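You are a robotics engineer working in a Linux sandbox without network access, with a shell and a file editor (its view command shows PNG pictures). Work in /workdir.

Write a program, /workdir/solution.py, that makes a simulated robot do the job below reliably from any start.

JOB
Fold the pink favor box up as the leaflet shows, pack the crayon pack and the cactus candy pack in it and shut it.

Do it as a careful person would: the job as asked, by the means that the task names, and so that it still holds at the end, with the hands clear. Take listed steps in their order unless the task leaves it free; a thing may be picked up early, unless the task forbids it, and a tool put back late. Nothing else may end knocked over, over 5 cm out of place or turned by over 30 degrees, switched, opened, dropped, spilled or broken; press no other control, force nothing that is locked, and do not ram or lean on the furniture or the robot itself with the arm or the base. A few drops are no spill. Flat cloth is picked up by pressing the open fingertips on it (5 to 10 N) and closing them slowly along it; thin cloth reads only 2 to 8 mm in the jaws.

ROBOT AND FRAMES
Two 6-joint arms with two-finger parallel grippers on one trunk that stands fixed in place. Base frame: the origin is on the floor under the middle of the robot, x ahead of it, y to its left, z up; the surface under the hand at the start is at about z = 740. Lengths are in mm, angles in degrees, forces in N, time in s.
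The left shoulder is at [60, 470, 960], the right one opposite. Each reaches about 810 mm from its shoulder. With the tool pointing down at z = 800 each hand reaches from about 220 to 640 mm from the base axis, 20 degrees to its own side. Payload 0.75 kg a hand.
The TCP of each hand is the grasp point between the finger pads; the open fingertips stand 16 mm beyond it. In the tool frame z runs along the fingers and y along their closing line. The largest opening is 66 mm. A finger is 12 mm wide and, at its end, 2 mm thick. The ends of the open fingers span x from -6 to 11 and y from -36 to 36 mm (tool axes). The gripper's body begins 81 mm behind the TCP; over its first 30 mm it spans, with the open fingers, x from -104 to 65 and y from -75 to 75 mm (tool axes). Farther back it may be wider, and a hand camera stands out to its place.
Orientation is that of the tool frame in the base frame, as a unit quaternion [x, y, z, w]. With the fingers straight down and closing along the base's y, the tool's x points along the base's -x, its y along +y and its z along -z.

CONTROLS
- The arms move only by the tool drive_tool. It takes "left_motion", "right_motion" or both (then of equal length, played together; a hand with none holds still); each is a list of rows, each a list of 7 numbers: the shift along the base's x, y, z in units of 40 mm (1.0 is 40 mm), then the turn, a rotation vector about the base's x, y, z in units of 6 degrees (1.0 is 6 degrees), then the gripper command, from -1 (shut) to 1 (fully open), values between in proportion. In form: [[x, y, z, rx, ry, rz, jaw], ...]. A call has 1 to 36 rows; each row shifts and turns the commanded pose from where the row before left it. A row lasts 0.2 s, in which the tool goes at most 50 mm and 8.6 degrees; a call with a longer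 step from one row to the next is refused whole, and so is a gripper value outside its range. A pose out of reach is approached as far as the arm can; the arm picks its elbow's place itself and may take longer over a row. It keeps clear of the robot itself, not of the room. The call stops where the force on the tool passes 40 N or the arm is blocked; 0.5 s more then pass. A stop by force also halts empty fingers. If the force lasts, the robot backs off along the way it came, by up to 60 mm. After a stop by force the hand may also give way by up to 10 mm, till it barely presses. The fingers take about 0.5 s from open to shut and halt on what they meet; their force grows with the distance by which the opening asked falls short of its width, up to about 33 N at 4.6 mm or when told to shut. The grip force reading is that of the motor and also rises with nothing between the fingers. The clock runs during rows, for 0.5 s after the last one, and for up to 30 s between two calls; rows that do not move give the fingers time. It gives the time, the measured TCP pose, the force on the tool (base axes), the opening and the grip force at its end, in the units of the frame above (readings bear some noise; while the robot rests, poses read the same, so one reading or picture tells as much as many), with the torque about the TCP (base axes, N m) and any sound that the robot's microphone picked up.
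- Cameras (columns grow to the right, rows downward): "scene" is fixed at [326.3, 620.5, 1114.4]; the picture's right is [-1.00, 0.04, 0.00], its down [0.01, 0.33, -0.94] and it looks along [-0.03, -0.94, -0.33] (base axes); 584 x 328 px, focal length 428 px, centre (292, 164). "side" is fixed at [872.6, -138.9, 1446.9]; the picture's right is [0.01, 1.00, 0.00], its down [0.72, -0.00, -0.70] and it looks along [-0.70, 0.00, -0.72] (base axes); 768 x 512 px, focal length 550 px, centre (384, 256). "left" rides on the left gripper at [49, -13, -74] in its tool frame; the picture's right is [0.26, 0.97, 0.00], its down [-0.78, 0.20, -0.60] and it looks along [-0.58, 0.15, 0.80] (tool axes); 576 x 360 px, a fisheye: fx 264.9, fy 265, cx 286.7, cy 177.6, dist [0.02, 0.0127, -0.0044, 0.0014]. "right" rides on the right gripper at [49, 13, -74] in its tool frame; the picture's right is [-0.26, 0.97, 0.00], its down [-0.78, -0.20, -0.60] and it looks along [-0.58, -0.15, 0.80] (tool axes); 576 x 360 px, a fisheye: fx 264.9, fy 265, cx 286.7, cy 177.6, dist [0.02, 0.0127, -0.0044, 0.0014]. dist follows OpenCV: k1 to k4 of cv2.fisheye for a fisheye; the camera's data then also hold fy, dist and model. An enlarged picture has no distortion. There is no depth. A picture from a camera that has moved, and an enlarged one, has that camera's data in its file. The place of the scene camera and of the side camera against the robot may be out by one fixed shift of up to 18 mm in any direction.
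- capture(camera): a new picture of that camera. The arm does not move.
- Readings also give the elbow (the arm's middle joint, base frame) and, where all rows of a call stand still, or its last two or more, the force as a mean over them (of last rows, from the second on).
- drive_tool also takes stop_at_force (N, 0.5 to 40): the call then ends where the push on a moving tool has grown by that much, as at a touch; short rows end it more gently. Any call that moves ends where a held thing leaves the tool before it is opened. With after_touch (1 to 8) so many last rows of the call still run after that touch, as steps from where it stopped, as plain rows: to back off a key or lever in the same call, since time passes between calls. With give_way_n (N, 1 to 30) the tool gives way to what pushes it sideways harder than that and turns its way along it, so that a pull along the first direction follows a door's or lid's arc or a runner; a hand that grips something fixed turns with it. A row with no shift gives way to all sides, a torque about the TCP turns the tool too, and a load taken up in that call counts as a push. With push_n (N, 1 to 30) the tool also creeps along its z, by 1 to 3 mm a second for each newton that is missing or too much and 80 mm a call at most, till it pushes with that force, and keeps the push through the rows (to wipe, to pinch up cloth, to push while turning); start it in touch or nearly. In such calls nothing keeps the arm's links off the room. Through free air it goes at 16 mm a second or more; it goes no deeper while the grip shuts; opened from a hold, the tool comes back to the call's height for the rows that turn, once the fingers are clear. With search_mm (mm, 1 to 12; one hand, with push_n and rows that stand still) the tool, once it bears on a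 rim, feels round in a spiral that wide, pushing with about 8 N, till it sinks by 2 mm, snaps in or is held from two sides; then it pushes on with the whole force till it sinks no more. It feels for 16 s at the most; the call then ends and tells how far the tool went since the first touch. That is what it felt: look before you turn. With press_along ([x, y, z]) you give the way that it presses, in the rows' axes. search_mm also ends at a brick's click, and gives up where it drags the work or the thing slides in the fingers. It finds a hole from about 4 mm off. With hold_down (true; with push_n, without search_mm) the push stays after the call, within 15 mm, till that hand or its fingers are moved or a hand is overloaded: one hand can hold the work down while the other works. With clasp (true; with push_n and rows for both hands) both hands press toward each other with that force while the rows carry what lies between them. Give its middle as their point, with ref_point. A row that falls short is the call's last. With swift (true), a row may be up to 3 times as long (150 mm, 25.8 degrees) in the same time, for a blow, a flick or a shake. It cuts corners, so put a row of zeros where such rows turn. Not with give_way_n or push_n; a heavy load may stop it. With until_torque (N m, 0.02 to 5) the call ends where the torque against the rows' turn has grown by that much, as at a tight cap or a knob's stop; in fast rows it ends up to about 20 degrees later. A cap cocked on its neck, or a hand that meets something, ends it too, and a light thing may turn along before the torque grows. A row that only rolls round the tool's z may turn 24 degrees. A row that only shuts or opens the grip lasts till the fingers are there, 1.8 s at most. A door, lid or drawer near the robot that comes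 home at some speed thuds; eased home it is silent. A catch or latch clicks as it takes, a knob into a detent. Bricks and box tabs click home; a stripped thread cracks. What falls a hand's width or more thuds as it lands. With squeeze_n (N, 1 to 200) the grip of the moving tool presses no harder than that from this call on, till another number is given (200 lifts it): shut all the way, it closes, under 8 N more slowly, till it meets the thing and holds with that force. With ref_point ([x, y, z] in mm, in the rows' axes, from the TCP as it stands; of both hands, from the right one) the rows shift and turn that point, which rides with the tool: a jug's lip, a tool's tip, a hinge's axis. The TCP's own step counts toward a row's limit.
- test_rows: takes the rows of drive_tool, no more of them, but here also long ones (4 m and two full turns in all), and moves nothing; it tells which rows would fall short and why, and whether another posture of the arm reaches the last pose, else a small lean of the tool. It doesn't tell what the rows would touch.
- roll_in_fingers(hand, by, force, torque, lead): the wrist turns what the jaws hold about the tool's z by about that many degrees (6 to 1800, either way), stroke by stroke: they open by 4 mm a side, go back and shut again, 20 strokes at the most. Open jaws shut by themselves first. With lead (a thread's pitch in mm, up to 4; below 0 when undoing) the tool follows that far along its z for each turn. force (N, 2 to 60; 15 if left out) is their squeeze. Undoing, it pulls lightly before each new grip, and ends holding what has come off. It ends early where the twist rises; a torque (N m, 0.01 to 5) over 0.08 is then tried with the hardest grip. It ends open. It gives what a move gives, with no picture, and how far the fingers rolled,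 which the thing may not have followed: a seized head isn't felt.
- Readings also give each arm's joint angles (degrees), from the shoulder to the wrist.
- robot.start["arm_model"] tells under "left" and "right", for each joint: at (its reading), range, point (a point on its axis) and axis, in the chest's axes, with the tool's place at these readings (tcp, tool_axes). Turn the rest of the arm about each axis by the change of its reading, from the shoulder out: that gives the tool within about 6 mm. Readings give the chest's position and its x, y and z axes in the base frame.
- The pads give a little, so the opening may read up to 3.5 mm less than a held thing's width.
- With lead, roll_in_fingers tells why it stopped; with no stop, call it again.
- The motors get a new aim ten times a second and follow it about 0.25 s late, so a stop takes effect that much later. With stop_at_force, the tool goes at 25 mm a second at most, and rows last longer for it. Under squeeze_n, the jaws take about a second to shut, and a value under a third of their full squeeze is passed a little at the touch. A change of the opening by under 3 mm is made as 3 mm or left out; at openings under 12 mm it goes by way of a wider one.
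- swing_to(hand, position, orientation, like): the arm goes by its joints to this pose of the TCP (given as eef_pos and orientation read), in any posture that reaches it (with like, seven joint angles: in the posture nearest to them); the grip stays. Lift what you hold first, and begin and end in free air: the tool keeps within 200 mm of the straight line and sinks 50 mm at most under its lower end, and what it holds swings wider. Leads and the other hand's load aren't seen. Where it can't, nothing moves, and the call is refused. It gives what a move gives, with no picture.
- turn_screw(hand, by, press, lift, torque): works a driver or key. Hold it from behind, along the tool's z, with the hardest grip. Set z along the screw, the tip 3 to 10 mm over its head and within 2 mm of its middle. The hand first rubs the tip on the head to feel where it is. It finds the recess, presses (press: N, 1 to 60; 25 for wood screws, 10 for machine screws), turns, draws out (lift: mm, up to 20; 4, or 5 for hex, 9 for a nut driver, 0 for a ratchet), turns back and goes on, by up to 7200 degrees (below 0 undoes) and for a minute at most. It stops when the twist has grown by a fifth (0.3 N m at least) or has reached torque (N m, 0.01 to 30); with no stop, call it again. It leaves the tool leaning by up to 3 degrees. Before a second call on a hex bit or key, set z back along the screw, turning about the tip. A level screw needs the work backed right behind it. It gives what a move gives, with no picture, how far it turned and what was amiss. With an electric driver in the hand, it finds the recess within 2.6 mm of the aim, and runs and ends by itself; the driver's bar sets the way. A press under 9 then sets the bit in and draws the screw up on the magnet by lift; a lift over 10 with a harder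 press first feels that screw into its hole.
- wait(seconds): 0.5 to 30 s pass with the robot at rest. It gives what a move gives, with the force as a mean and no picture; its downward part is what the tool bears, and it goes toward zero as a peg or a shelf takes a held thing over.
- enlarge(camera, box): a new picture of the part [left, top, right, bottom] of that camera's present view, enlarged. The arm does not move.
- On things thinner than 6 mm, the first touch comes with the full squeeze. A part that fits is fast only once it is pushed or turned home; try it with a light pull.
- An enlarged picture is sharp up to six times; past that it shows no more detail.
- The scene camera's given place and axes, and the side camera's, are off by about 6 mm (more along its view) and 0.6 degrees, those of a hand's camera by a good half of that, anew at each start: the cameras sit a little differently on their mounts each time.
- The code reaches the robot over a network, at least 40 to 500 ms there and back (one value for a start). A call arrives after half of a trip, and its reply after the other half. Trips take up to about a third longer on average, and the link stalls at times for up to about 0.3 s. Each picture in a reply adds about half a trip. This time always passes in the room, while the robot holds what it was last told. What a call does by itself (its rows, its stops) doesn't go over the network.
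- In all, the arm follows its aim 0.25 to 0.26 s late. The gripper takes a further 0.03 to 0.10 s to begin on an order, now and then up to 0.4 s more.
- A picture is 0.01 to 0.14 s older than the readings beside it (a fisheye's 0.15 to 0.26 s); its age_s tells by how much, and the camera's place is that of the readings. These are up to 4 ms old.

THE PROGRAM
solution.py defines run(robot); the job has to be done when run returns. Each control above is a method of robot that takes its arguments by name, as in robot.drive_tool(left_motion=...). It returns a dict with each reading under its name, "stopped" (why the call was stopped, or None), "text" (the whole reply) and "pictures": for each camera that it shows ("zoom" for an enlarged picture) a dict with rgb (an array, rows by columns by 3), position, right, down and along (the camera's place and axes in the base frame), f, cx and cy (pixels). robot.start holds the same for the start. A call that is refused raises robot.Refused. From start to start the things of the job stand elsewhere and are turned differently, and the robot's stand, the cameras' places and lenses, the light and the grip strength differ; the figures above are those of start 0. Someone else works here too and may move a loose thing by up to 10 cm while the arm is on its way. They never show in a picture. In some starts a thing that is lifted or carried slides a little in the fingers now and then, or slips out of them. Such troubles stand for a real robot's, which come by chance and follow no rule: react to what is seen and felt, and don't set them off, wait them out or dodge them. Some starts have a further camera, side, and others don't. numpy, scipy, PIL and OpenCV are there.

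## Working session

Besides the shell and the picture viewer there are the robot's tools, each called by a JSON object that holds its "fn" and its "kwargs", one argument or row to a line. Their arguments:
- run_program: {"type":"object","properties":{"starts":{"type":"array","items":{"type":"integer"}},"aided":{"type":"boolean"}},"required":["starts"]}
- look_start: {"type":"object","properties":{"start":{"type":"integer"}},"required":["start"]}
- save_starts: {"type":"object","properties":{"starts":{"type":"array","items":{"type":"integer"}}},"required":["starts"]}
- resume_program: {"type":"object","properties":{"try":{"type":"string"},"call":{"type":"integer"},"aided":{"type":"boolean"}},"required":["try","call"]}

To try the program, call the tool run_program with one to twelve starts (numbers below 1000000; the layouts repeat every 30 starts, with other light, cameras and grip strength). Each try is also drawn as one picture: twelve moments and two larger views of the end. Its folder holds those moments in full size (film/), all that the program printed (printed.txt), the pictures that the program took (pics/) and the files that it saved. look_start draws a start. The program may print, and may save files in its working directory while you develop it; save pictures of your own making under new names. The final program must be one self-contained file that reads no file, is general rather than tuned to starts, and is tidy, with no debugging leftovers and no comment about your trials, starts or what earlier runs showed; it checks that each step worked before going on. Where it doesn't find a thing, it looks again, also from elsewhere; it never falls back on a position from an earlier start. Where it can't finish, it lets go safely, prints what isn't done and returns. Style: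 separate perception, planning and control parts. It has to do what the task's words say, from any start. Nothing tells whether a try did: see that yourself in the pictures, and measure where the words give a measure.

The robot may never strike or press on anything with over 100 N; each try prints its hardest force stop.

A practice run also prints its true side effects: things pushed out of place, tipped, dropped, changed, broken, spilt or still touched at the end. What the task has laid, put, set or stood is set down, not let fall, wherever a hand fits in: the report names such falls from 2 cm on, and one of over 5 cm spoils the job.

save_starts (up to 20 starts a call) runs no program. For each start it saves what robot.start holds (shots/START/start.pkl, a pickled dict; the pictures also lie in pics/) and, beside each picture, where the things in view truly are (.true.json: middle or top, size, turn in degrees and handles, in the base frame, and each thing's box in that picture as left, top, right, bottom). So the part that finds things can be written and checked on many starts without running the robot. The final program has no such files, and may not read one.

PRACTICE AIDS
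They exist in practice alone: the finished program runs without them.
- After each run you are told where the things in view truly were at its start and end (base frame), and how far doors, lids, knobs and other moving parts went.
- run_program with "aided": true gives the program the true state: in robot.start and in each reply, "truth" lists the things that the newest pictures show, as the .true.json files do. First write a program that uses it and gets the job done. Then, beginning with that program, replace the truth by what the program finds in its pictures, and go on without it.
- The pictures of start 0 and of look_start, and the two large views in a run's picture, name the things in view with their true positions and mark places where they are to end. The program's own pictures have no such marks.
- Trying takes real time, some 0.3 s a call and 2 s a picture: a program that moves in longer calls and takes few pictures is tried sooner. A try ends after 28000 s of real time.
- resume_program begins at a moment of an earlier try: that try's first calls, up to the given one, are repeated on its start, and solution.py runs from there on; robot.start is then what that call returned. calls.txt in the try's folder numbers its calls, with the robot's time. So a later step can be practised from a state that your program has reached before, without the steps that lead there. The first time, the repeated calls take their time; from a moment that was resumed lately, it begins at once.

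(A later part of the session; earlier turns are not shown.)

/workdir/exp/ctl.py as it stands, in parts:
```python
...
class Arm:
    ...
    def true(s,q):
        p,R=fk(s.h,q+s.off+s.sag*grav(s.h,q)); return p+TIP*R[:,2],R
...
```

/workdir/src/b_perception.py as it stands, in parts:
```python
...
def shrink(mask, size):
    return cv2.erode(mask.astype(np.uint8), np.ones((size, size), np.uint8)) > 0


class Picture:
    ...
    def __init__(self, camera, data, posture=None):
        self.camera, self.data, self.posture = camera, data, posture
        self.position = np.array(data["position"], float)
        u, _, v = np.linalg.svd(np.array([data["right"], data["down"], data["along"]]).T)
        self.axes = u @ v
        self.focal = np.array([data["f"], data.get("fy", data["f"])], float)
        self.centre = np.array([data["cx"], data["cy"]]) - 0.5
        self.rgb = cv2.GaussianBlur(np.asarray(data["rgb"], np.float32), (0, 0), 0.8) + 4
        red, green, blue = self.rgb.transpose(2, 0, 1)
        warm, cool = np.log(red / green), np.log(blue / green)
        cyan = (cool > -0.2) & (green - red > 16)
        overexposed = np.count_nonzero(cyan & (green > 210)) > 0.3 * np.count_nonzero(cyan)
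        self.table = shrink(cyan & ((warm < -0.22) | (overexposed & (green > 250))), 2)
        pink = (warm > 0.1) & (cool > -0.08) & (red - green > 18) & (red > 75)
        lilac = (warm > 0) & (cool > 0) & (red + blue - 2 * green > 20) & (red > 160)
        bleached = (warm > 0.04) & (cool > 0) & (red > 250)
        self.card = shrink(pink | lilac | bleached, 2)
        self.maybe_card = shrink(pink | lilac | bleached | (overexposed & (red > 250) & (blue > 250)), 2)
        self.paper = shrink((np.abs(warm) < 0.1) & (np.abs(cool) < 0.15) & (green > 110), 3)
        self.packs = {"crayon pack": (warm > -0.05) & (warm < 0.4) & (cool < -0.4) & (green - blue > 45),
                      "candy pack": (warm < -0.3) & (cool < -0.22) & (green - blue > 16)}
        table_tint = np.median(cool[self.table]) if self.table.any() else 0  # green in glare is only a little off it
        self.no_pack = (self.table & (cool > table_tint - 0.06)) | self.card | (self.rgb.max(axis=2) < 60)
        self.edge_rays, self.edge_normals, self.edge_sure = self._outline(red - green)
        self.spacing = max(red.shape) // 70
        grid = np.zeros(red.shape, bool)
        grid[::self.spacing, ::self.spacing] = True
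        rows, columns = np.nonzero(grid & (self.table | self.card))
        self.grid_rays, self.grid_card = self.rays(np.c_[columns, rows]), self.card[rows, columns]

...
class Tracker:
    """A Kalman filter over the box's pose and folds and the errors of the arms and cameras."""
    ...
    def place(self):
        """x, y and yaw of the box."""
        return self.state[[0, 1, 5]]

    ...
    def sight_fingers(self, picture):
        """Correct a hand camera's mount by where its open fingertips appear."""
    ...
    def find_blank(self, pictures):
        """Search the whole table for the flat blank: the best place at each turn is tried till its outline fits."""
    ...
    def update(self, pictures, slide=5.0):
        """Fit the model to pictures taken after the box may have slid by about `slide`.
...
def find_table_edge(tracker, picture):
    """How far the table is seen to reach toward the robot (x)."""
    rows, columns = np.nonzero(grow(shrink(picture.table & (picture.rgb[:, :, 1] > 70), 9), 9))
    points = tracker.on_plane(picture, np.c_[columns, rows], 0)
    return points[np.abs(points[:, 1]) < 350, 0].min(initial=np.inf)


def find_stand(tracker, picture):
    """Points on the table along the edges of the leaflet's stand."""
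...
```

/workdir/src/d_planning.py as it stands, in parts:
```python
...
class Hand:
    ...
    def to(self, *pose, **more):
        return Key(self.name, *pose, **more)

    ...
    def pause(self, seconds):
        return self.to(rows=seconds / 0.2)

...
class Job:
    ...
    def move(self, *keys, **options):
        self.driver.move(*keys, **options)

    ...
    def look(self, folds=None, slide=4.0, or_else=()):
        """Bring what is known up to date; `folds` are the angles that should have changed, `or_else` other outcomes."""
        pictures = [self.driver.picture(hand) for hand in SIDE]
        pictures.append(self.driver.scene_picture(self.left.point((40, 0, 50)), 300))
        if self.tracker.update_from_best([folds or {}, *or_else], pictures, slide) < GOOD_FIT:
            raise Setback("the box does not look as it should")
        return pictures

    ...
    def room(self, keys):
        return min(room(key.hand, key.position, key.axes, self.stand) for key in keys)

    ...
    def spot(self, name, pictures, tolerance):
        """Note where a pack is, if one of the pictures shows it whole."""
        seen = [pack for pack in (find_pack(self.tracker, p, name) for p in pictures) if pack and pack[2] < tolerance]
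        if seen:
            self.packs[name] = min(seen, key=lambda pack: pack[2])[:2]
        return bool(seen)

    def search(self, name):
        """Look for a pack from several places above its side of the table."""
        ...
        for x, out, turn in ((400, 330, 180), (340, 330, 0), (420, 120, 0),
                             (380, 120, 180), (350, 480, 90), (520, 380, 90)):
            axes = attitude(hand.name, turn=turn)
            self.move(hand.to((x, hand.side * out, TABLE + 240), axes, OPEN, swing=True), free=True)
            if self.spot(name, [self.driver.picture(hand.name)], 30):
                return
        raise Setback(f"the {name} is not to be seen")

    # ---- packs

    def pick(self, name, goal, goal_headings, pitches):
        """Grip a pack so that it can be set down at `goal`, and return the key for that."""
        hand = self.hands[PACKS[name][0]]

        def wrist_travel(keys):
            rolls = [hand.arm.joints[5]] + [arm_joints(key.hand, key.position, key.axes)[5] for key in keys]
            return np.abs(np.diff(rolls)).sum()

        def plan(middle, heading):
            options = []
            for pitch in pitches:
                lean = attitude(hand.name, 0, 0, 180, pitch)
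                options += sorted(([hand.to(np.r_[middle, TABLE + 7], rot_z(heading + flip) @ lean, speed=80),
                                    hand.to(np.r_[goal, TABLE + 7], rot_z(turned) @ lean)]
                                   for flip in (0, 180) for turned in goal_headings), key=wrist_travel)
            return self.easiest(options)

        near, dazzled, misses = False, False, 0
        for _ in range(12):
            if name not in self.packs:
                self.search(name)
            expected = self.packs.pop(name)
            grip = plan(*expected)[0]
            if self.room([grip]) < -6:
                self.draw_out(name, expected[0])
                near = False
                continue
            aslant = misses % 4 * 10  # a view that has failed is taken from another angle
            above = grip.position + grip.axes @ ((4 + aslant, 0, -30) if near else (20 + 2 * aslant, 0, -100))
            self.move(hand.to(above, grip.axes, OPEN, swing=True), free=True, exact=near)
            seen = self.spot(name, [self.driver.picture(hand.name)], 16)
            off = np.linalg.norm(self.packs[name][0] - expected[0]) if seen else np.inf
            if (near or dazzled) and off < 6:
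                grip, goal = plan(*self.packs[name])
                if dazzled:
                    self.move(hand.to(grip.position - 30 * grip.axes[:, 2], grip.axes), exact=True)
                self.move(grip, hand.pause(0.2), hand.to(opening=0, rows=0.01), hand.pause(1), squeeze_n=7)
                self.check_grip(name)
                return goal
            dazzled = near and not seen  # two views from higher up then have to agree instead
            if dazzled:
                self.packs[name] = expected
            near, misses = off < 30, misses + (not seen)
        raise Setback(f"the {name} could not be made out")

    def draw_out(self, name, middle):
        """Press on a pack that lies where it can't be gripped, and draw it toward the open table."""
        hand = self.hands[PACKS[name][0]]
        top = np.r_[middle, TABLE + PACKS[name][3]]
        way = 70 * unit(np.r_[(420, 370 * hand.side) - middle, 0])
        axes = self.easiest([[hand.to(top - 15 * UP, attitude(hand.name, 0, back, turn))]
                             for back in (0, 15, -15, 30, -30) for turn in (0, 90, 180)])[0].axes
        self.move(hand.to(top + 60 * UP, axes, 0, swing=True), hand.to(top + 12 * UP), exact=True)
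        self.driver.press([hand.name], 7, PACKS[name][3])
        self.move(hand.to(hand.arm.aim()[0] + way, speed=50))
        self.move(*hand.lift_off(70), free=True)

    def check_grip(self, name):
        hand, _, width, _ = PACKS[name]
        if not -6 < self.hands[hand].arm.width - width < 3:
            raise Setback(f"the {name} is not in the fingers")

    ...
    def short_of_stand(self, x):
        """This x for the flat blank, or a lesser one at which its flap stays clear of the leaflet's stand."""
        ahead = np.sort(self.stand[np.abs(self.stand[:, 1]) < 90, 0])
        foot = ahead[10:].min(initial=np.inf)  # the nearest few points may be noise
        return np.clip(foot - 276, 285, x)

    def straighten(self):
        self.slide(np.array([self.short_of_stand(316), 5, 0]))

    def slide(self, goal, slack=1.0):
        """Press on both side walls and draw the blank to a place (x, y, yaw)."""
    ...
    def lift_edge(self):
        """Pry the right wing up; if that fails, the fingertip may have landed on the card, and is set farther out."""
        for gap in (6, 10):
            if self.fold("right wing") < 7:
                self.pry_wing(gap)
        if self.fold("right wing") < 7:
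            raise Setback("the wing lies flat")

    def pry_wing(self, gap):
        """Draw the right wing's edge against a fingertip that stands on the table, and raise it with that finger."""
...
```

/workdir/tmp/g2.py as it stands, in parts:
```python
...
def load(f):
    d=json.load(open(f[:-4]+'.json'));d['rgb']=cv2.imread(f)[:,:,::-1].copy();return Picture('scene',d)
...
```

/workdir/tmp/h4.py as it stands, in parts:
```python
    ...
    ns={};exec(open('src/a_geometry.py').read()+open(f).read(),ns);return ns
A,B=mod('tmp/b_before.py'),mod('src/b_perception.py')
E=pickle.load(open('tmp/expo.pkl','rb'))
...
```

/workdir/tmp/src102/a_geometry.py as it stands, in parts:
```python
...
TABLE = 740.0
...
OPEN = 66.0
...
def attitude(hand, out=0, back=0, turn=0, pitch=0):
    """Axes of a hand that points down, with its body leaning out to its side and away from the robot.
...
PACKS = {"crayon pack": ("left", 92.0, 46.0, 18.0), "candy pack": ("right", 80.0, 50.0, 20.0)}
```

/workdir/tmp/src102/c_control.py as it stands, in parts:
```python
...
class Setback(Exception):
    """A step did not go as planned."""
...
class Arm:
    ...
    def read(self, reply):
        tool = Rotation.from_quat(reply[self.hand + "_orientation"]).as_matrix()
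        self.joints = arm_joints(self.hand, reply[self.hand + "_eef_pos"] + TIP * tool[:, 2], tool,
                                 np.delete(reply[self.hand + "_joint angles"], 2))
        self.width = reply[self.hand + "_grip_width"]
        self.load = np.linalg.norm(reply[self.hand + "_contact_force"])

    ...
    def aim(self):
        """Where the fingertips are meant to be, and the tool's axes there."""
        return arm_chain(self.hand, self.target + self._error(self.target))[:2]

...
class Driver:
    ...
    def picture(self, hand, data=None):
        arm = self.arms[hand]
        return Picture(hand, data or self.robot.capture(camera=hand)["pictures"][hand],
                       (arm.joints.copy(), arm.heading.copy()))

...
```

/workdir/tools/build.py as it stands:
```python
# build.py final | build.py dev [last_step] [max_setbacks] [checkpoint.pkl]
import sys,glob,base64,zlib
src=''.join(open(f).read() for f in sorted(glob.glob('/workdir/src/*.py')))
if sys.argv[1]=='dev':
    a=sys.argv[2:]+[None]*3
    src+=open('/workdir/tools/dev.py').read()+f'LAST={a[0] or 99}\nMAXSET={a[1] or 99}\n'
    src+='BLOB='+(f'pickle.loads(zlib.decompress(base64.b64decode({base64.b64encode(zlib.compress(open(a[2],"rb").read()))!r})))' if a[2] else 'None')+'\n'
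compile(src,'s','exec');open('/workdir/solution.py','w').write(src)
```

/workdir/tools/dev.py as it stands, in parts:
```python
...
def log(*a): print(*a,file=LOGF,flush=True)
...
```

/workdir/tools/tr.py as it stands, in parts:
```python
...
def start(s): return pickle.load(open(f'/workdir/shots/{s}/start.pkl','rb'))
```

View /workdir/tmp/m.png

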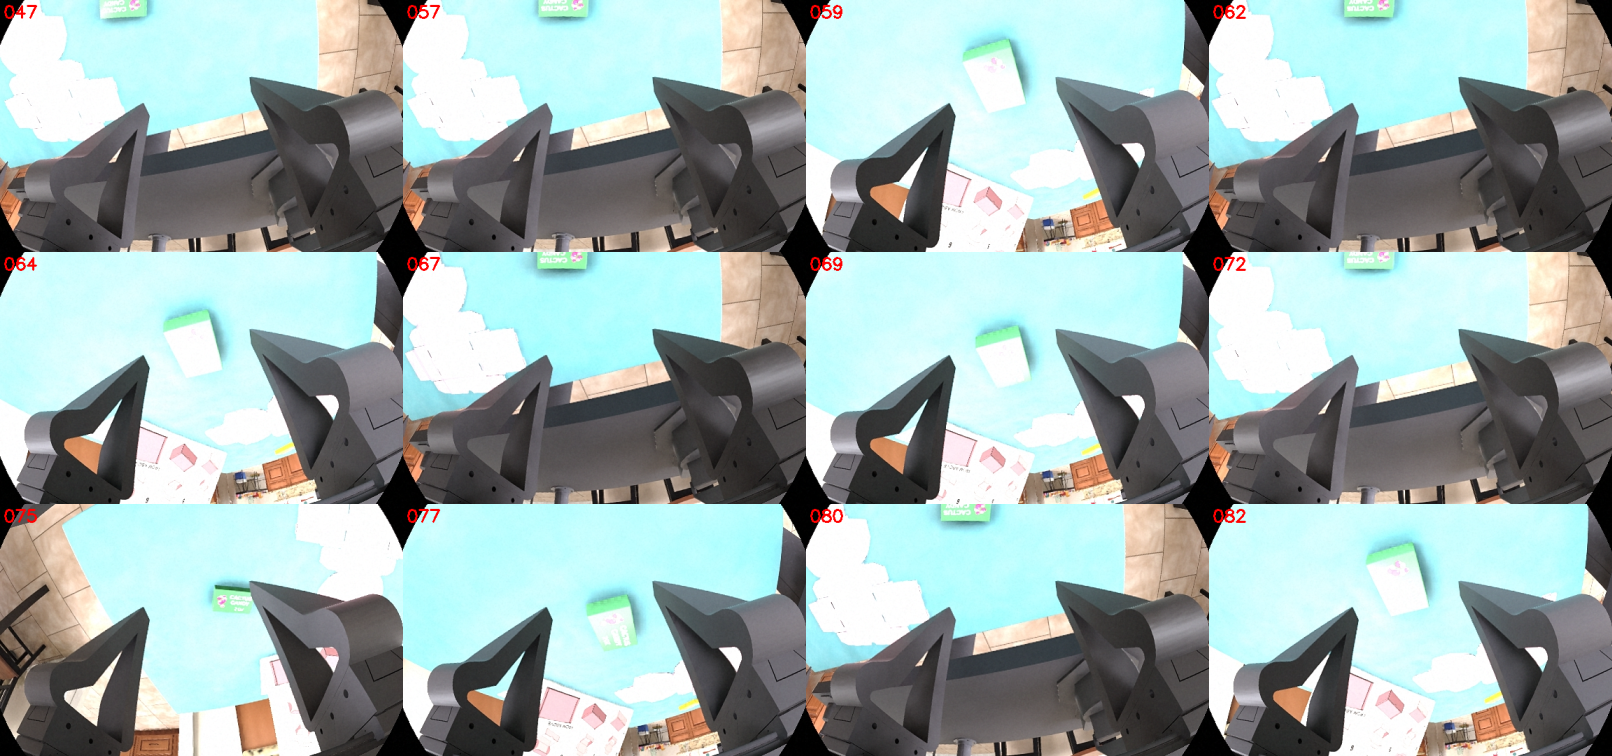

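```bash
cd /workdir && cat > tmp/h5.py <<'E'
import pickle,glob,re,numpy as np,cv2
im=np.full((700,1400,3),255,np.uint8)
for i,r in enumerate(('104_start3608','105_start3608')):
    s=pickle.load(open(f'runs/{r}/ck022.pkl','rb'))['job']['stand'];print(r,len(s))
    for x,y in s: cv2.circle(im,(int(i*700+350-y*.75),int(700-(x-300))),1,(0,0,255),-1)
    cv2.circle(im,(int(i*700+350+167*.75),700-237),5,(0,160,0),-1)
cv2.imwrite('tmp/m.png',im)
rows=[]
for f in sorted(glob.glob('runs/0[6-9]*/log.txt')+glob.glob('runs/10*/log.txt')):
    t=open(f).read();m=re.search(r'== 3 (?:pry_wing|lift_edge).*?(?=== \d)',t,re.S)
    if not m: continue
    b=re.findall(r'box=(-?\d+),(-?\d+),(-?\d+)',t[:m.start()]);rw=re.findall(r'rw=(\d+)(?: |\n)',m.group(0))
    if b: rows.append((int(b[-1][2]),int(b[-1][0]),max(map(int,rw),default=0),f.split('/')[1]))
rows.sort()
import collections
d=collections.defaultdict(list)
for y,x,p,n in rows: d[y].append(p)
for y in d: print(y,sorted(d[y]))
E
python3 tmp/h5.py
```

```text
104_start3608 1925
105_start3608 3531
-4 [20, 46, 47, 50, 51, 55, 57]
-3 [39, 39, 45, 46, 46, 49]
-2 [12, 22, 38, 39, 40, 41, 41, 44, 50, 50, 52, 54]
-1 [0, 12, 38, 40, 40, 44, 45, 46, 48, 48, 50, 54, 55]
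0 [34, 38, 39, 40, 40, 42, 42, 43, 46, 49]
1 [11, 41, 42, 44, 44, 46, 49, 49]
2 [16, 41, 42, 42, 45, 51, 54]
3 [34, 40, 40, 41, 42, 43, 44, 46, 47, 49, 51]
4 [0, 6, 8, 41, 42, 46, 49, 51, 55]
5 [5, 10, 41, 44]
6 [55]
```

View /workdir/tmp/m.png

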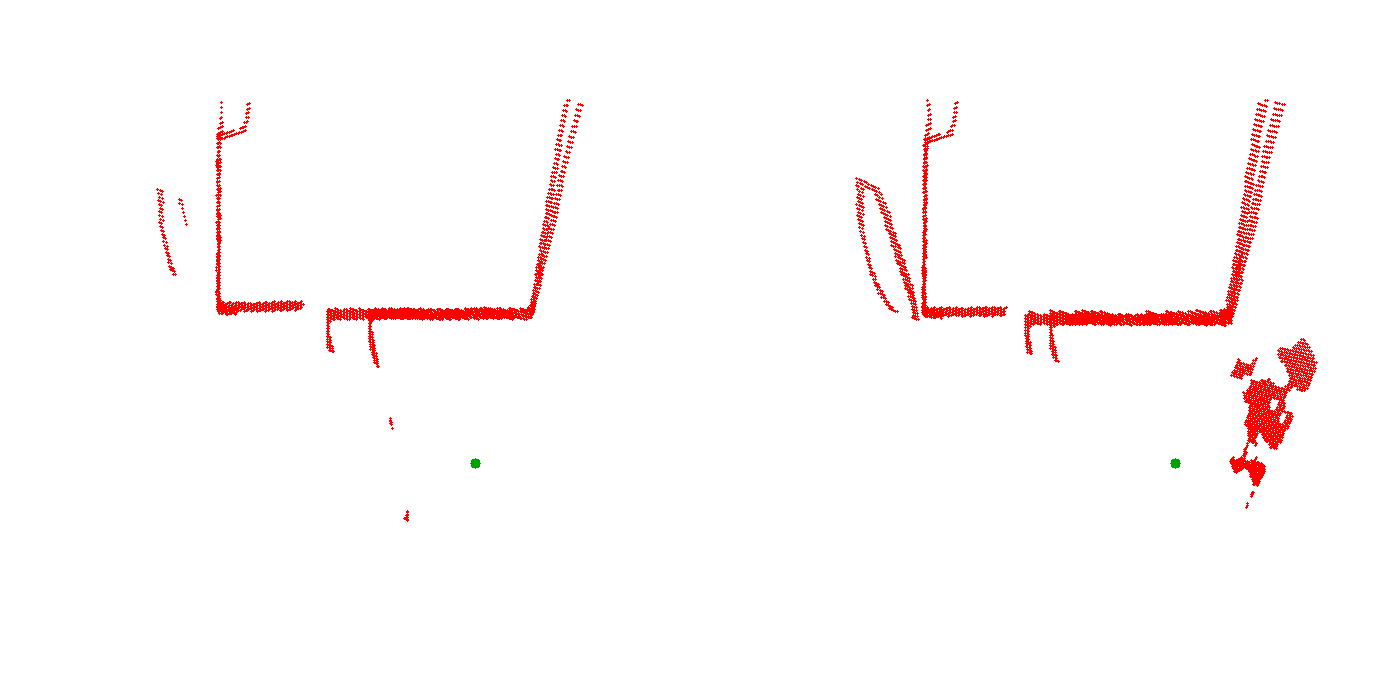

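```bash
cd /workdir && python3 - <<'E'
p='src/b_perception.py';s=open(p).read()
old="""        self.paper = shrink((np.abs(warm) < 0.1) & (np.abs(cool) < 0.15) & (green > 110), 3)
"""
new="""        neutral = (np.abs(warm) < 0.1) & (np.abs(cool) < 0.15)
        self.paper = shrink(neutral & ((red > 256) if overexposed else (green > 110)), 3)
"""
assert old in s;open(p,'w').write(s.replace(old,new))
p='src/d_planning.py';s=open(p).read()
old=s[s.index("        near, dazzled, misses = False, False, 0\n"):s.index("    def draw_out(self")]
new='''        near = False
        for _ in range(8):
            if name not in self.packs:
                self.search(name)
            expected = self.packs.pop(name)
            grip = plan(*expected)[0]
            if self.room([grip]) < -6:
                self.draw_out(name, expected[0])
                near = False
                continue
            above = hand.to(grip.position + grip.axes @ ((4, 0, -30) if near else (20, 0, -100)), grip.axes, OPEN,
                            swing=True)
            self.move(above, free=True, exact=near)
            if not self.spot(name, [self.driver.picture(hand.name)], 16):
                self.look_round(name, expected[0])
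                self.move(above, free=True, exact=near)
            off = np.linalg.norm(self.packs[name][0] - expected[0]) if name in self.packs else np.inf
            if near and off < 6:
                grip, goal = plan(*self.packs[name])
                self.move(grip, hand.pause(0.2), hand.to(opening=0, rows=0.01), hand.pause(1), squeeze_n=7)
                self.check_grip(name)
                return goal
            near = off < 30
        raise Setback(f"the {name} could not be made out")

'''
s=s.replace(old,new)
old='''    # ---- packs
'''
new='''    def look_round(self, name, middle):
        """Look at a pack's place from other sides, as glare may hide it from one."""
        hand = self.hands[PACKS[name][0]]
        for turn in (90, 180, 0, -90):
            axes = attitude(hand.name, turn=turn)
            view = hand.to(np.r_[middle, TABLE] + axes @ (35, 0, -140), axes, OPEN, swing=True)
            if self.room([view]) > -6:
                self.move(hand.to(np.r_[hand.arm.aim()[0][:2], TABLE + 140]), view, free=True)
                if self.spot(name, [self.driver.picture(hand.name)], 16):
                    return

    # ---- packs
'''
s=s.replace(old,new)
old='''    def straighten(self):
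        self.slide(np.array([self.short_of_stand(316), 5, 0]))
'''
new='''    def straighten(self, slack=1.0):
        self.slide(np.array([self.short_of_stand(316), 5, 0]), slack)
'''
assert old in s;s=s.replace(old,new)
old='''                self.pry_wing(gap)
'''
assert old in s;s=s.replace(old,"                self.straighten(2)\n"+old)
open(p,'w').write(s)
E
cat > tmp/h6.py <<'E'
exec(open('tools/ld.py').read())
r='runs/105_start3608/'
tk=Tracker();tk.__dict__.update(pickle.load(open(r+'ck022.pkl','rb'))['tracker'])
pics=[p for f in ('look002.pkl','look006.pkl') for p in look(r+f)[2] if p.posture is not None]
im=np.full((600,700,3),255,np.uint8)
for p in pics:
    s=find_stand(tk,p);print(p.camera,len(s),s[:,0].min(initial=999).round(),find_table_edge(tk,p).round())
    for x,y in s: cv2.circle(im,(int(350-y*.75),int(600-(x-350))),1,(0,0,255) if p.camera=='right' else (255,0,0),-1)
cv2.imwrite('tmp/m.png',im)
E
python3 tmp/h6.py; awk 'length>120' src/*.py
```

```text
left 206 682.0 331.0
right 373 680.0 213.0
left 297 683.0 248.0
right 327 679.0 213.0
```

View /workdir/tmp/m.png

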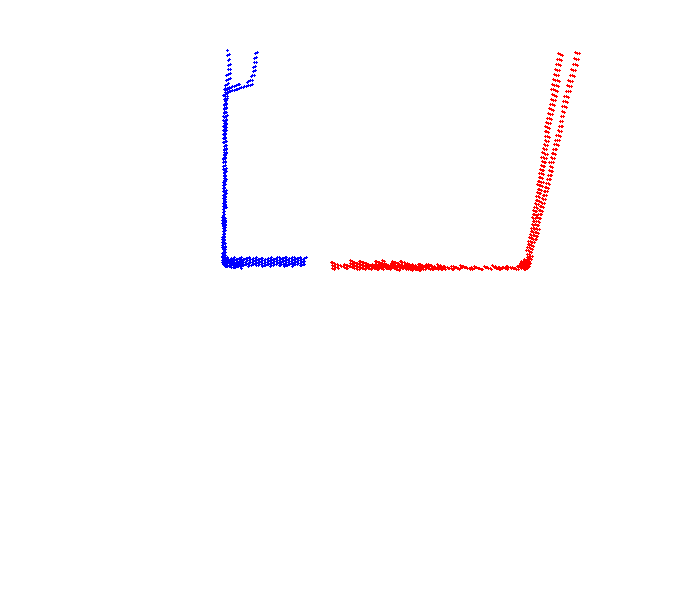

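```bash
cd /workdir && python3 - <<'E'
p='src/b_perception.py';s=open(p).read()
for old,new in (("""        neutral = (np.abs(warm) < 0.1) & (np.abs(cool) < 0.15)
        self.paper = shrink(neutral & ((red > 256) if overexposed else (green > 110)), 3)
""","""        self.paper = shrink((np.abs(warm) < 0.1) & (np.abs(cool) < 0.15) & (green > 110) & ~pale, 3)
"""),("""        self.table = shrink(cyan & ((warm < -0.22) | (overexposed & (green > 250))), 2)
""","""        pale = overexposed & (green > 250) & (red < 256)
        self.table = shrink(cyan & ((warm < -0.22) | pale), 2)
""")):
    assert old in s;s=s.replace(old,new)
open(p,'w').write(s)
E
python3 tmp/h6.py; sed -n '/^class Picture/,/def _lens/p' src/b_perception.py; python3 tools/build.py dev 99 4 && python3 - <<'E'
s=open('solution.py').read()
old='if not self.spot(name, [self.driver.picture(hand.name)], 16):\n                self.look_round'
assert old in s;open('solution.py','w').write(s.replace(old,'if True:\n                self.look_round'))
E
```

```text
left 206 682.0 331.0
right 625 646.0 213.0
left 297 683.0 248.0
right 381 639.0 213.0
class Picture:
    """One picture, its colour classes and the box's outline against the table."""

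    def __init__(self, camera, data, posture=None):
        self.camera, self.data, self.posture = camera, data, posture
        self.position = np.array(data["position"], float)
        u, _, v = np.linalg.svd(np.array([data["right"], data["down"], data["along"]]).T)
        self.axes = u @ v
        self.focal = np.array([data["f"], data.get("fy", data["f"])], float)
        self.centre = np.array([data["cx"], data["cy"]]) - 0.5
        self.rgb = cv2.GaussianBlur(np.asarray(data["rgb"], np.float32), (0, 0), 0.8) + 4
        red, green, blue = self.rgb.transpose(2, 0, 1)
        warm, cool = np.log(red / green), np.log(blue / green)
        cyan = (cool > -0.2) & (green - red > 16)
        overexposed = np.count_nonzero(cyan & (green > 210)) > 0.3 * np.count_nonzero(cyan)
        pale = overexposed & (green > 250) & (red < 256)
        self.table = shrink(cyan & ((warm < -0.22) | pale), 2)
        pink = (warm > 0.1) & (cool > -0.08) & (red - green > 18) & (red > 75)
        lilac = (warm > 0) & (cool > 0) & (red + blue - 2 * green > 20) & (red > 160)
        bleached = (warm > 0.04) & (cool > 0) & (red > 250)
        self.card = shrink(pink | lilac | bleached, 2)
        self.maybe_card = shrink(pink | lilac | bleached | (overexposed & (red > 250) & (blue > 250)), 2)
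        self.paper = shrink((np.abs(warm) < 0.1) & (np.abs(cool) < 0.15) & (green > 110) & ~pale, 3)
        self.packs = {"crayon pack": (warm > -0.05) & (warm < 0.4) & (cool < -0.4) & (green - blue > 45),
                      "candy pack": (warm < -0.3) & (cool < -0.22) & (green - blue > 16)}
        table_tint = np.median(cool[self.table]) if self.table.any() else 0  # green in glare is only a little off it
        self.no_pack = (self.table & (cool > table_tint - 0.06)) | self.card | (self.rgb.max(axis=2) < 60)
        self.edge_rays, self.edge_normals, self.edge_sure = self._outline(red - green)
        self.spacing = max(red.shape) // 70
        grid = np.zeros(red.shape, bool)
        grid[::self.spacing, ::self.spacing] = True
        rows, columns = np.nonzero(grid & (self.table | self.card))
        self.grid_rays, self.grid_card = self.rays(np.c_[columns, rows]), self.card[rows, columns]

    def _lens(self, angle):
```

{"fn": "run_program", "kwargs": {
  "starts": [3608,3604,3601],
  "aided": true
}}

```text
start 3608: the program ran to its end; ended at 675 s after 413 calls; force stops 0; side effects: none; picture: runs/106_start3608/film.png
truly, at the start (base frame, mm): pink favor box middle [369.0, 68.0, 741.0], turned -102.0 degrees; crayon pack middle [511.0, 283.0, 749.0], turned 101.0 degrees; pink favor box inside top [373.0, 68.0, 743.0], turned -102.0 degrees; cactus candy pack middle [537.0, -167.0, 750.0], turned 69.0 degrees; pink favor box left inner wall middle [405.0, 242.0, 741.0], turned to 0.0 degrees (shut 90.0, open 0.0); pink favor box right wall top middle [339.0, -75.0, 741.0], turned to 0.0 degrees (shut 90.0, open 0.0); pink favor box right inner wall middle [333.0, -105.0, 741.0], turned to 0.0 degrees (shut 90.0,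 open 0.0); pink favor box left wall top middle [399.0, 212.0, 741.0], turned to 0.0 degrees (shut 90.0, open 0.0); pink favor box right outer wall middle [345.0, -45.0, 741.0], turned to -0.0 degrees (shut 90.0, open 0.0); pink favor box left outer wall middle [392.0, 182.0, 741.0], turned to -0.0 degrees (shut 90.0, open 0.0); pink favor box right back ear middle [427.0, -56.0, 741.0], turned to 0.0 degrees (shut 90.0, open 0.0); pink favor box right front ear middle [265.0, -22.0, 741.0], turned to -0.0 degrees (shut 90.0, open 0.0); pink favor box left front ear middle [310.0, 193.0, 741.0], turned to -0.0 degrees (shut 90.0, open 0.0); pink favor box left back ear middle [472.0, 159.0, 741.0], turned to 0.0 degrees (shut 90.0, open 0.0); pink favor box right lid wing middle [513.0, -61.0, 741.0], turned to 0.0 degrees (shut 90.0, open 0.0); pink favor box back wall middle [451.0, 51.0, 741.0], turned to -0.0 degrees (shut 90.0, open 0.0)
truly, at the end (base frame, mm): pink favor box middle [377.0, -5.0, 741.0], turned -92.0 degrees; crayon pack middle [380.0, 28.0, 752.0], turned -1.0 degrees; pink favor box inside top [381.0, -5.0, 743.0], turned -92.0 degrees; cactus candy pack middle [381.0, -34.0, 753.0], turned -2.0 degrees; pink favor box right wall top middle [374.0, -90.0, 796.0], turned to 93.7 degrees (shut 90.0, open 0.0); pink favor box left wall top middle [380.0, 81.0, 796.0], turned to 91.9 degrees (shut 90.0, open 0.0); pink favor box right outer wall middle [374.0, -93.0, 769.0], turned to 89.5 degrees (shut 90.0, open 0.0); pink favor box left outer wall middle [380.0, 84.0, 769.0], turned to 89.5 degrees (shut 90.0, open 0.0); pink favor box left front ear middle [348.0, 82.0, 768.0], turned to 89.5 degrees (shut 90.0, open 0.0); pink favor box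 right front ear middle [342.0, -89.0, 768.0], turned to 89.5 degrees (shut 90.0, open 0.0); pink favor box right inner wall middle [374.0, -86.0, 769.0], turned to 85.6 degrees (shut 90.0, open 0.0); pink favor box left inner wall middle [380.0, 77.0, 769.0], turned to 87.4 degrees (shut 90.0, open 0.0); pink favor box right back ear middle [405.0, -91.0, 767.0], turned to 89.5 degrees (shut 90.0, open 0.0); pink favor box right lid wing middle [375.0, -77.0, 775.0], turned to 103.3 degrees (shut 90.0, open 0.0); pink favor box left lid wing middle [380.0, 68.0, 775.0], turned to 103.3 degrees (shut 90.0, open 0.0); pink favor box left back ear middle [411.0, 79.0, 767.0], turned to 89.5 degrees (shut 90.0, open 0.0)
truly, parts that move: pink favor box left inner wall turns from 90 (shut) to 0 (open) degrees: 0 at the start, 0 to 110.1 on the way, 87.4 at the end; pink favor box right wall top turns from 90 (shut) to 0 (open) degrees: 0 at the start, 0 to 98.7 on the way, 93.7 at the end; pink favor box right inner wall turns from 90 (shut) to 0 (open) degrees: 0 at the start, 0 to 111.3 on the way, 85.6 at the end; pink favor box left wall top turns from 90 (shut) to 0 (open) degrees: 0 at the start, 0 to 98.7 on the way, 91.9 at the end; pink favor box right outer wall turns from 90 (shut) to 0 (open) degrees: -0 at the start, -0 to 90.9 on the way, 89.5 at the end; pink favor box left outer wall turns from 90 (shut) to 0 (open) degrees: -0 at the start, -0 to 90.5 on the way, 89.5 at the end; pink favor box right back ear turns from 90 (shut) to 0 (open) degrees: 0 at the start, 0 to 172 on the way, 89.5 at the end; pink favor box right front ear turns from 90 (shut) to 0 (open) degrees: -0 at the start, -44.1 to 172 on the way, 89.5 at the end

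start 3604: the program ran to its end; ended at 810 s after 406 calls; force stops 0; side effects: none; picture: runs/106_start3604/film.png
truly, at the start (base frame, mm): pink favor box middle [334.0, -37.0, 741.0], turned -116.0 degrees; crayon pack middle [536.0, 320.0, 749.0], turned -110.0 degrees; pink favor box inside top [337.0, -38.0, 743.0], turned -116.0 degrees; cactus candy pack middle [477.0, -335.0, 750.0], turned 61.0 degrees; pink favor box right back ear middle [361.0, -171.0, 741.0], turned to 0.0 degrees (shut 90.0, open 0.0); pink favor box right outer wall middle [283.0, -141.0, 741.0], turned to -0.0 degrees (shut 90.0, open 0.0); pink favor box right wall top middle [270.0, -169.0, 741.0], turned to 0.0 degrees (shut 90.0, open 0.0); pink favor box right inner wall middle [257.0, -196.0, 741.0], turned to 0.0 degrees (shut 90.0, open 0.0); pink favor box back wall middle [409.0, -73.0, 741.0], turned to -0.0 degrees (shut 90.0, open 0.0); pink favor box right lid wing middle [443.0, -197.0, 741.0], turned to 0.0 degrees (shut 90.0, open 0.0); pink favor box right front ear middle [212.0, -100.0, 741.0], turned to -0.0 degrees (shut 90.0, open 0.0); pink favor box lid middle [484.0, -109.0, 741.0], turned to -0.0 degrees (shut 90.0, open 0.0); pink favor box front wall middle [258.0, -1.0, 741.0], turned to 0.0 degrees (shut 90.0, open 0.0); pink favor box left front ear middle [306.0, 98.0, 741.0], turned to -0.0 degrees (shut 90.0, open 0.0); pink favor box left inner wall middle [410.0, 123.0, 741.0], turned to 0.0 degrees (shut 90.0, open 0.0); pink favor box left wall top middle [397.0, 96.0, 741.0], turned to 0.0 degrees (shut 90.0, open 0.0)
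truly, at the end (base frame, mm): pink favor box middle [388.0, -3.0, 741.0], turned -89.0 degrees; crayon pack middle [393.0, 32.0, 752.0], turned -180.0 degrees; pink favor box inside top [392.0, -3.0, 743.0], turned -89.0 degrees; cactus candy pack middle [392.0, -31.0, 753.0], turned 1.0 degrees; pink favor box right wall top middle [389.0, -88.0, 796.0], turned to 93.6 degrees (shut 90.0, open 0.0); pink favor box left wall top middle [387.0, 82.0, 796.0], turned to 92.2 degrees (shut 90.0, open 0.0); pink favor box right outer wall middle [389.0, -92.0, 769.0], turned to 89.5 degrees (shut 90.0, open 0.0); pink favor box left outer wall middle [387.0, 85.0, 769.0], turned to 89.5 degrees (shut 90.0, open 0.0); pink favor box right front ear middle [357.0, -89.0, 768.0], turned to 89.5 degrees (shut 90.0, open 0.0); pink favor box left front ear middle [355.0, 82.0, 768.0], turned to 89.5 degrees (shut 90.0, open 0.0); pink favor box right inner wall middle [389.0, -85.0, 769.0], turned to 85.6 degrees (shut 90.0, open 0.0); pink favor box left inner wall middle [387.0, 78.0, 769.0], turned to 87.1 degrees (shut 90.0, open 0.0); pink favor box right lid wing middle [389.0, -76.0, 775.0], turned to 103.3 degrees (shut 90.0, open 0.0); pink favor box left back ear middle [418.0, 82.0, 767.0], turned to 89.5 degrees (shut 90.0, open 0.0); pink favor box left lid wing middle [387.0, 69.0, 775.0], turned to 103.3 degrees (shut 90.0, open 0.0); pink favor box right back ear middle [420.0, -88.0, 767.0], turned to 89.5 degrees (shut 90.0, open 0.0)
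truly, parts that move: pink favor box right back ear turns from 90 (shut) to 0 (open) degrees: 0 at the start, 0 to 172 on the way, 89.5 at the end; pink favor box right outer wall turns from 90 (shut) to 0 (open) degrees: -0 at the start, -0 to 90.9 on the way, 89.5 at the end; pink favor box right wall top turns from 90 (shut) to 0 (open) degrees: 0 at the start, 0 to 98.6 on the way, 93.6 at the end; pink favor box right inner wall turns from 90 (shut) to 0 (open) degrees: 0 at the start, 0 to 110.9 on the way, 85.6 at the end; pink favor box back wall turns from 90 (shut) to 0 (open) degrees: -0 at the start, -0 to 91.7 on the way, 91.3 at the end; pink favor box right lid wing turns from 90 (shut) to 0 (open) degrees: 0 at the start, 0 to 172 on the way, 103.3 at the end; pink favor box right front ear turns from 90 (shut) to 0 (open) degrees: -0 at the start, -29.3 to 172 on the way, 89.5 at the end; pink favor box lid turns from 90 (shut) to 0 (open) degrees: -0 at the start, -2.5 to 91.2 on the way, 91.2 at the end

start 3601: the program ran to its end; ended at 762 s after 411 calls; force stops 0; side effects: none; picture: runs/106_start3601/film.png
truly, at the start (base frame, mm): pink favor box middle [344.0, 12.0, 741.0], turned -87.0 degrees; crayon pack middle [562.0, 202.0, 749.0], turned 3.0 degrees; pink favor box inside top [348.0, 13.0, 743.0], turned -87.0 degrees; cactus candy pack middle [380.0, -244.0, 750.0], turned 105.0 degrees; pink favor box right wall top middle [351.0, -134.0, 741.0], turned to 0.0 degrees (shut 90.0, open 0.0); pink favor box right outer wall middle [349.0, -103.0, 741.0], turned to -0.0 degrees (shut 90.0, open 0.0); pink favor box right inner wall middle [352.0, -165.0, 741.0], turned to 0.0 degrees (shut 90.0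, open 0.0); pink favor box right front ear middle [267.0, -101.0, 741.0], turned to -0.0 degrees (shut 90.0, open 0.0); pink favor box left inner wall middle [336.0, 189.0, 741.0], turned to 0.0 degrees (shut 90.0, open 0.0); pink favor box left wall top middle [337.0, 159.0, 741.0], turned to 0.0 degrees (shut 90.0, open 0.0); pink favor box left outer wall middle [339.0, 128.0, 741.0], turned to -0.0 degrees (shut 90.0, open 0.0); pink favor box left back ear middle [422.0, 126.0, 741.0], turned to 0.0 degrees (shut 90.0, open 0.0); pink favor box right back ear middle [432.0, -93.0, 741.0], turned to 0.0 degrees (shut 90.0, open 0.0); pink favor box left front ear middle [257.0, 118.0, 741.0], turned to -0.0 degrees (shut 90.0, open 0.0); pink favor box front wall middle [261.0, 9.0, 741.0], turned to 0.0 degrees (shut 90.0, open 0.0); pink favor box left lid wing middle [507.0, 117.0, 741.0], turned to 0.0 degrees (shut 90.0, open 0.0)
truly, at the end (base frame, mm): pink favor box middle [377.0, -6.0, 741.0], turned -88.0 degrees; crayon pack middle [378.0, 27.0, 752.0], turned 2.0 degrees; pink favor box inside top [381.0, -6.0, 743.0], turned -88.0 degrees; cactus candy pack middle [382.0, -34.0, 753.0], turned -178.0 degrees; pink favor box left wall top middle [374.0, 79.0, 796.0], turned to 91.9 degrees (shut 90.0, open 0.0); pink favor box right wall top middle [380.0, -91.0, 796.0], turned to 92.4 degrees (shut 90.0, open 0.0); pink favor box left outer wall middle [374.0, 82.0, 769.0], turned to 89.5 degrees (shut 90.0, open 0.0); pink favor box right outer wall middle [381.0, -95.0, 769.0], turned to 89.5 degrees (shut 90.0, open 0.0); pink favor box right front ear middle [348.0, -92.0, 768.0], turned to 89.5 degrees (shut 90.0, open 0.0); pink favor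 box left inner wall middle [374.0, 75.0, 769.0], turned to 87.3 degrees (shut 90.0, open 0.0); pink favor box right inner wall middle [380.0, -88.0, 769.0], turned to 86.8 degrees (shut 90.0, open 0.0); pink favor box left front ear middle [342.0, 78.0, 768.0], turned to 89.5 degrees (shut 90.0, open 0.0); pink favor box left back ear middle [405.0, 80.0, 767.0], turned to 89.5 degrees (shut 90.0, open 0.0); pink favor box left lid wing middle [375.0, 66.0, 775.0], turned to 103.3 degrees (shut 90.0, open 0.0); pink favor box right lid wing middle [380.0, -79.0, 775.0], turned to 103.3 degrees (shut 90.0, open 0.0); pink favor box right back ear middle [412.0, -90.0, 767.0], turned to 89.5 degrees (shut 90.0, open 0.0)
truly, parts that move: pink favor box right wall top turns from 90 (shut) to 0 (open) degrees: 0 at the start, 0 to 98.7 on the way, 92.4 at the end; pink favor box right outer wall turns from 90 (shut) to 0 (open) degrees: -0 at the start, -0 to 90.8 on the way, 89.5 at the end; pink favor box right inner wall turns from 90 (shut) to 0 (open) degrees: 0 at the start, 0 to 111.6 on the way, 86.8 at the end; pink favor box right front ear turns from 90 (shut) to 0 (open) degrees: -0 at the start, -39.6 to 172 on the way, 89.5 at the end; pink favor box left inner wall turns from 90 (shut) to 0 (open) degrees: 0 at the start, 0 to 108.3 on the way, 87.3 at the end; pink favor box left wall top turns from 90 (shut) to 0 (open) degrees: 0 at the start, 0 to 98.2 on the way, 91.9 at the end; pink favor box left outer wall turns from 90 (shut) to 0 (open) degrees: -0 at the start, -0 to 90.5 on the way, 89.5 at the end; pink favor box left back ear turns from 90 (shut) to 0 (open) degrees: 0 at the start, 0 to 172 on the way, 89.5 at the end
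```

```bash
cd /workdir && cp -r src tmp/src106 && cat runs/106_*/printed.txt; grep -c "look_round" runs/106_*/log.txt; grep -hE "pick\+3[0-9] .* w" runs/106_*/log.txt | cut -c1-100; cat > tmp/h7.py <<'E'
import os,glob,pickle,sys,json
os.environ['OMP_NUM_THREADS']='1'
import cv2,numpy as np
from multiprocessing import Pool
def mod(d):
    ns={};exec(''.join(open(f).read() for f in sorted(glob.glob(d+'/*.py'))),ns);return ns
M=[mod('tmp/src102'),mod('src')]
def one(d):
    st=pickle.load(open(d+'/start.pkl','rb'));T={}
    for f in glob.glob(d+'/pics/*.true.json'):
        j=json.load(open(f));T.update({t['name']:t for t in (j if isinstance(j,list) else j.get('things',j.get('truth')))})
    out=[]
    for m in M:
        class R: start=st
        tk=m['Tracker']();dr=m['Driver'](R,tk)
        pics=[dr.picture(h,st['pictures'][h]) for h in ('left','right')]
        for p in pics: tk.sight_fingers(p)
        ok=tk.find_blank(pics+[dr.scene]);b=T['pink favor box']
        e=np.linalg.norm(tk.place()[:2]-b['centre'][:2]) if ok else 999
        pk=[]
        for n,tn in (('crayon pack','crayon pack'),('candy pack','cactus candy pack')):
            s=[q for q in (m['find_pack'](tk,p,n) for p in pics+[dr.scene]) if q and q[2]<30]
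            pk.append(np.linalg.norm(min(s,key=lambda q:q[2])[0]-T[tn]['centre'][:2]) if s and tn in T else -1)
        out.append([e,*pk])
    return d,np.array(out)
if __name__=='__main__':
    R=Pool(2).map(one,sorted(glob.glob('shots/*')));A=np.array([r for _,r in R])
    print('blank found',(A[:,:,0]<60).sum(0),'wrong',((A[:,:,0]>=60)&(A[:,:,0]<999)).sum(0),'packs seen',(A[:,:,1:]>=0).sum(0).tolist(),'packs off>80',(A[:,:,1:]>80).sum(0).tolist())
    for d,r in R:
        if np.abs(r[0]-r[1]).max()>15: print(d,r.round().tolist())
E
time python3 tmp/h7.py
```

```text
runs/106_start3601/log.txt:8
runs/106_start3604/log.txt:8
runs/106_start3608/log.txt:8
#33 pick+36 l 220,185,6 e-1,1,-1 w45.4/9 | cra=560,205,749,3,0
#46 pick+36 r 26,256,7 e0,-2,0 w49.6/5 | cac=382,-244,750,106,0
#294 pick+36 l 130,378,5 e-2,-1,-2 w45.6/6 | cra=494,387,749,30,0
#316 pick+36 r 122,394,7 e0,0,0 w49.3/7 | 
#33 pick+36 l 26,411,7 e0,-2,0 w45.6/9 | cra=534,321,749,-110,0
#46 pick+36 r 257,209,7 e-2,0,0 w49.1/7 | 
#289 pick+36 l 104,373,4 e-3,0,-3 w45.6/9 | cra=501,386,749,-150,0
#311 pick+36 r 129,399,9 e0,0,2 w49.1/7 | 
#33 pick+36 l 95,234,6 e0,-2,-1 w45.5/9 | cra=506,281,749,100,0
#46 pick+36 r 213,200,5 e1,-1,-2 w49.3/6 | cac=539,-167,750,70,0
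#296 pick+36 l 110,383,4 e-1,-1,-3 w45.5/9 | 
#317 pick+36 r 117,392,6 e-2,1,-1 w49.3/9 | cac=495,-390,750,-31,0
blank found [100 100] wrong [0 0] packs seen [[99, 100], [99, 100]] packs off>80 [[0, 0], [0, 0]]
real	2m43.379s
user	5m10.444s
sys	0m1.152s
```

```bash
cd /workdir && python3 tools/build.py final && awk 'length>120' solution.py | head; wc -l solution.py; python3 -m py_compile solution.py && echo ok; grep -n "open(\|pickle\|truth\|DEV\|sabot" solution.py | head; ls runs | tail -5
```

```text
1796 solution.py
ok
105_start3608
105_start5
106_start3601
106_start3604
106_start3608
```

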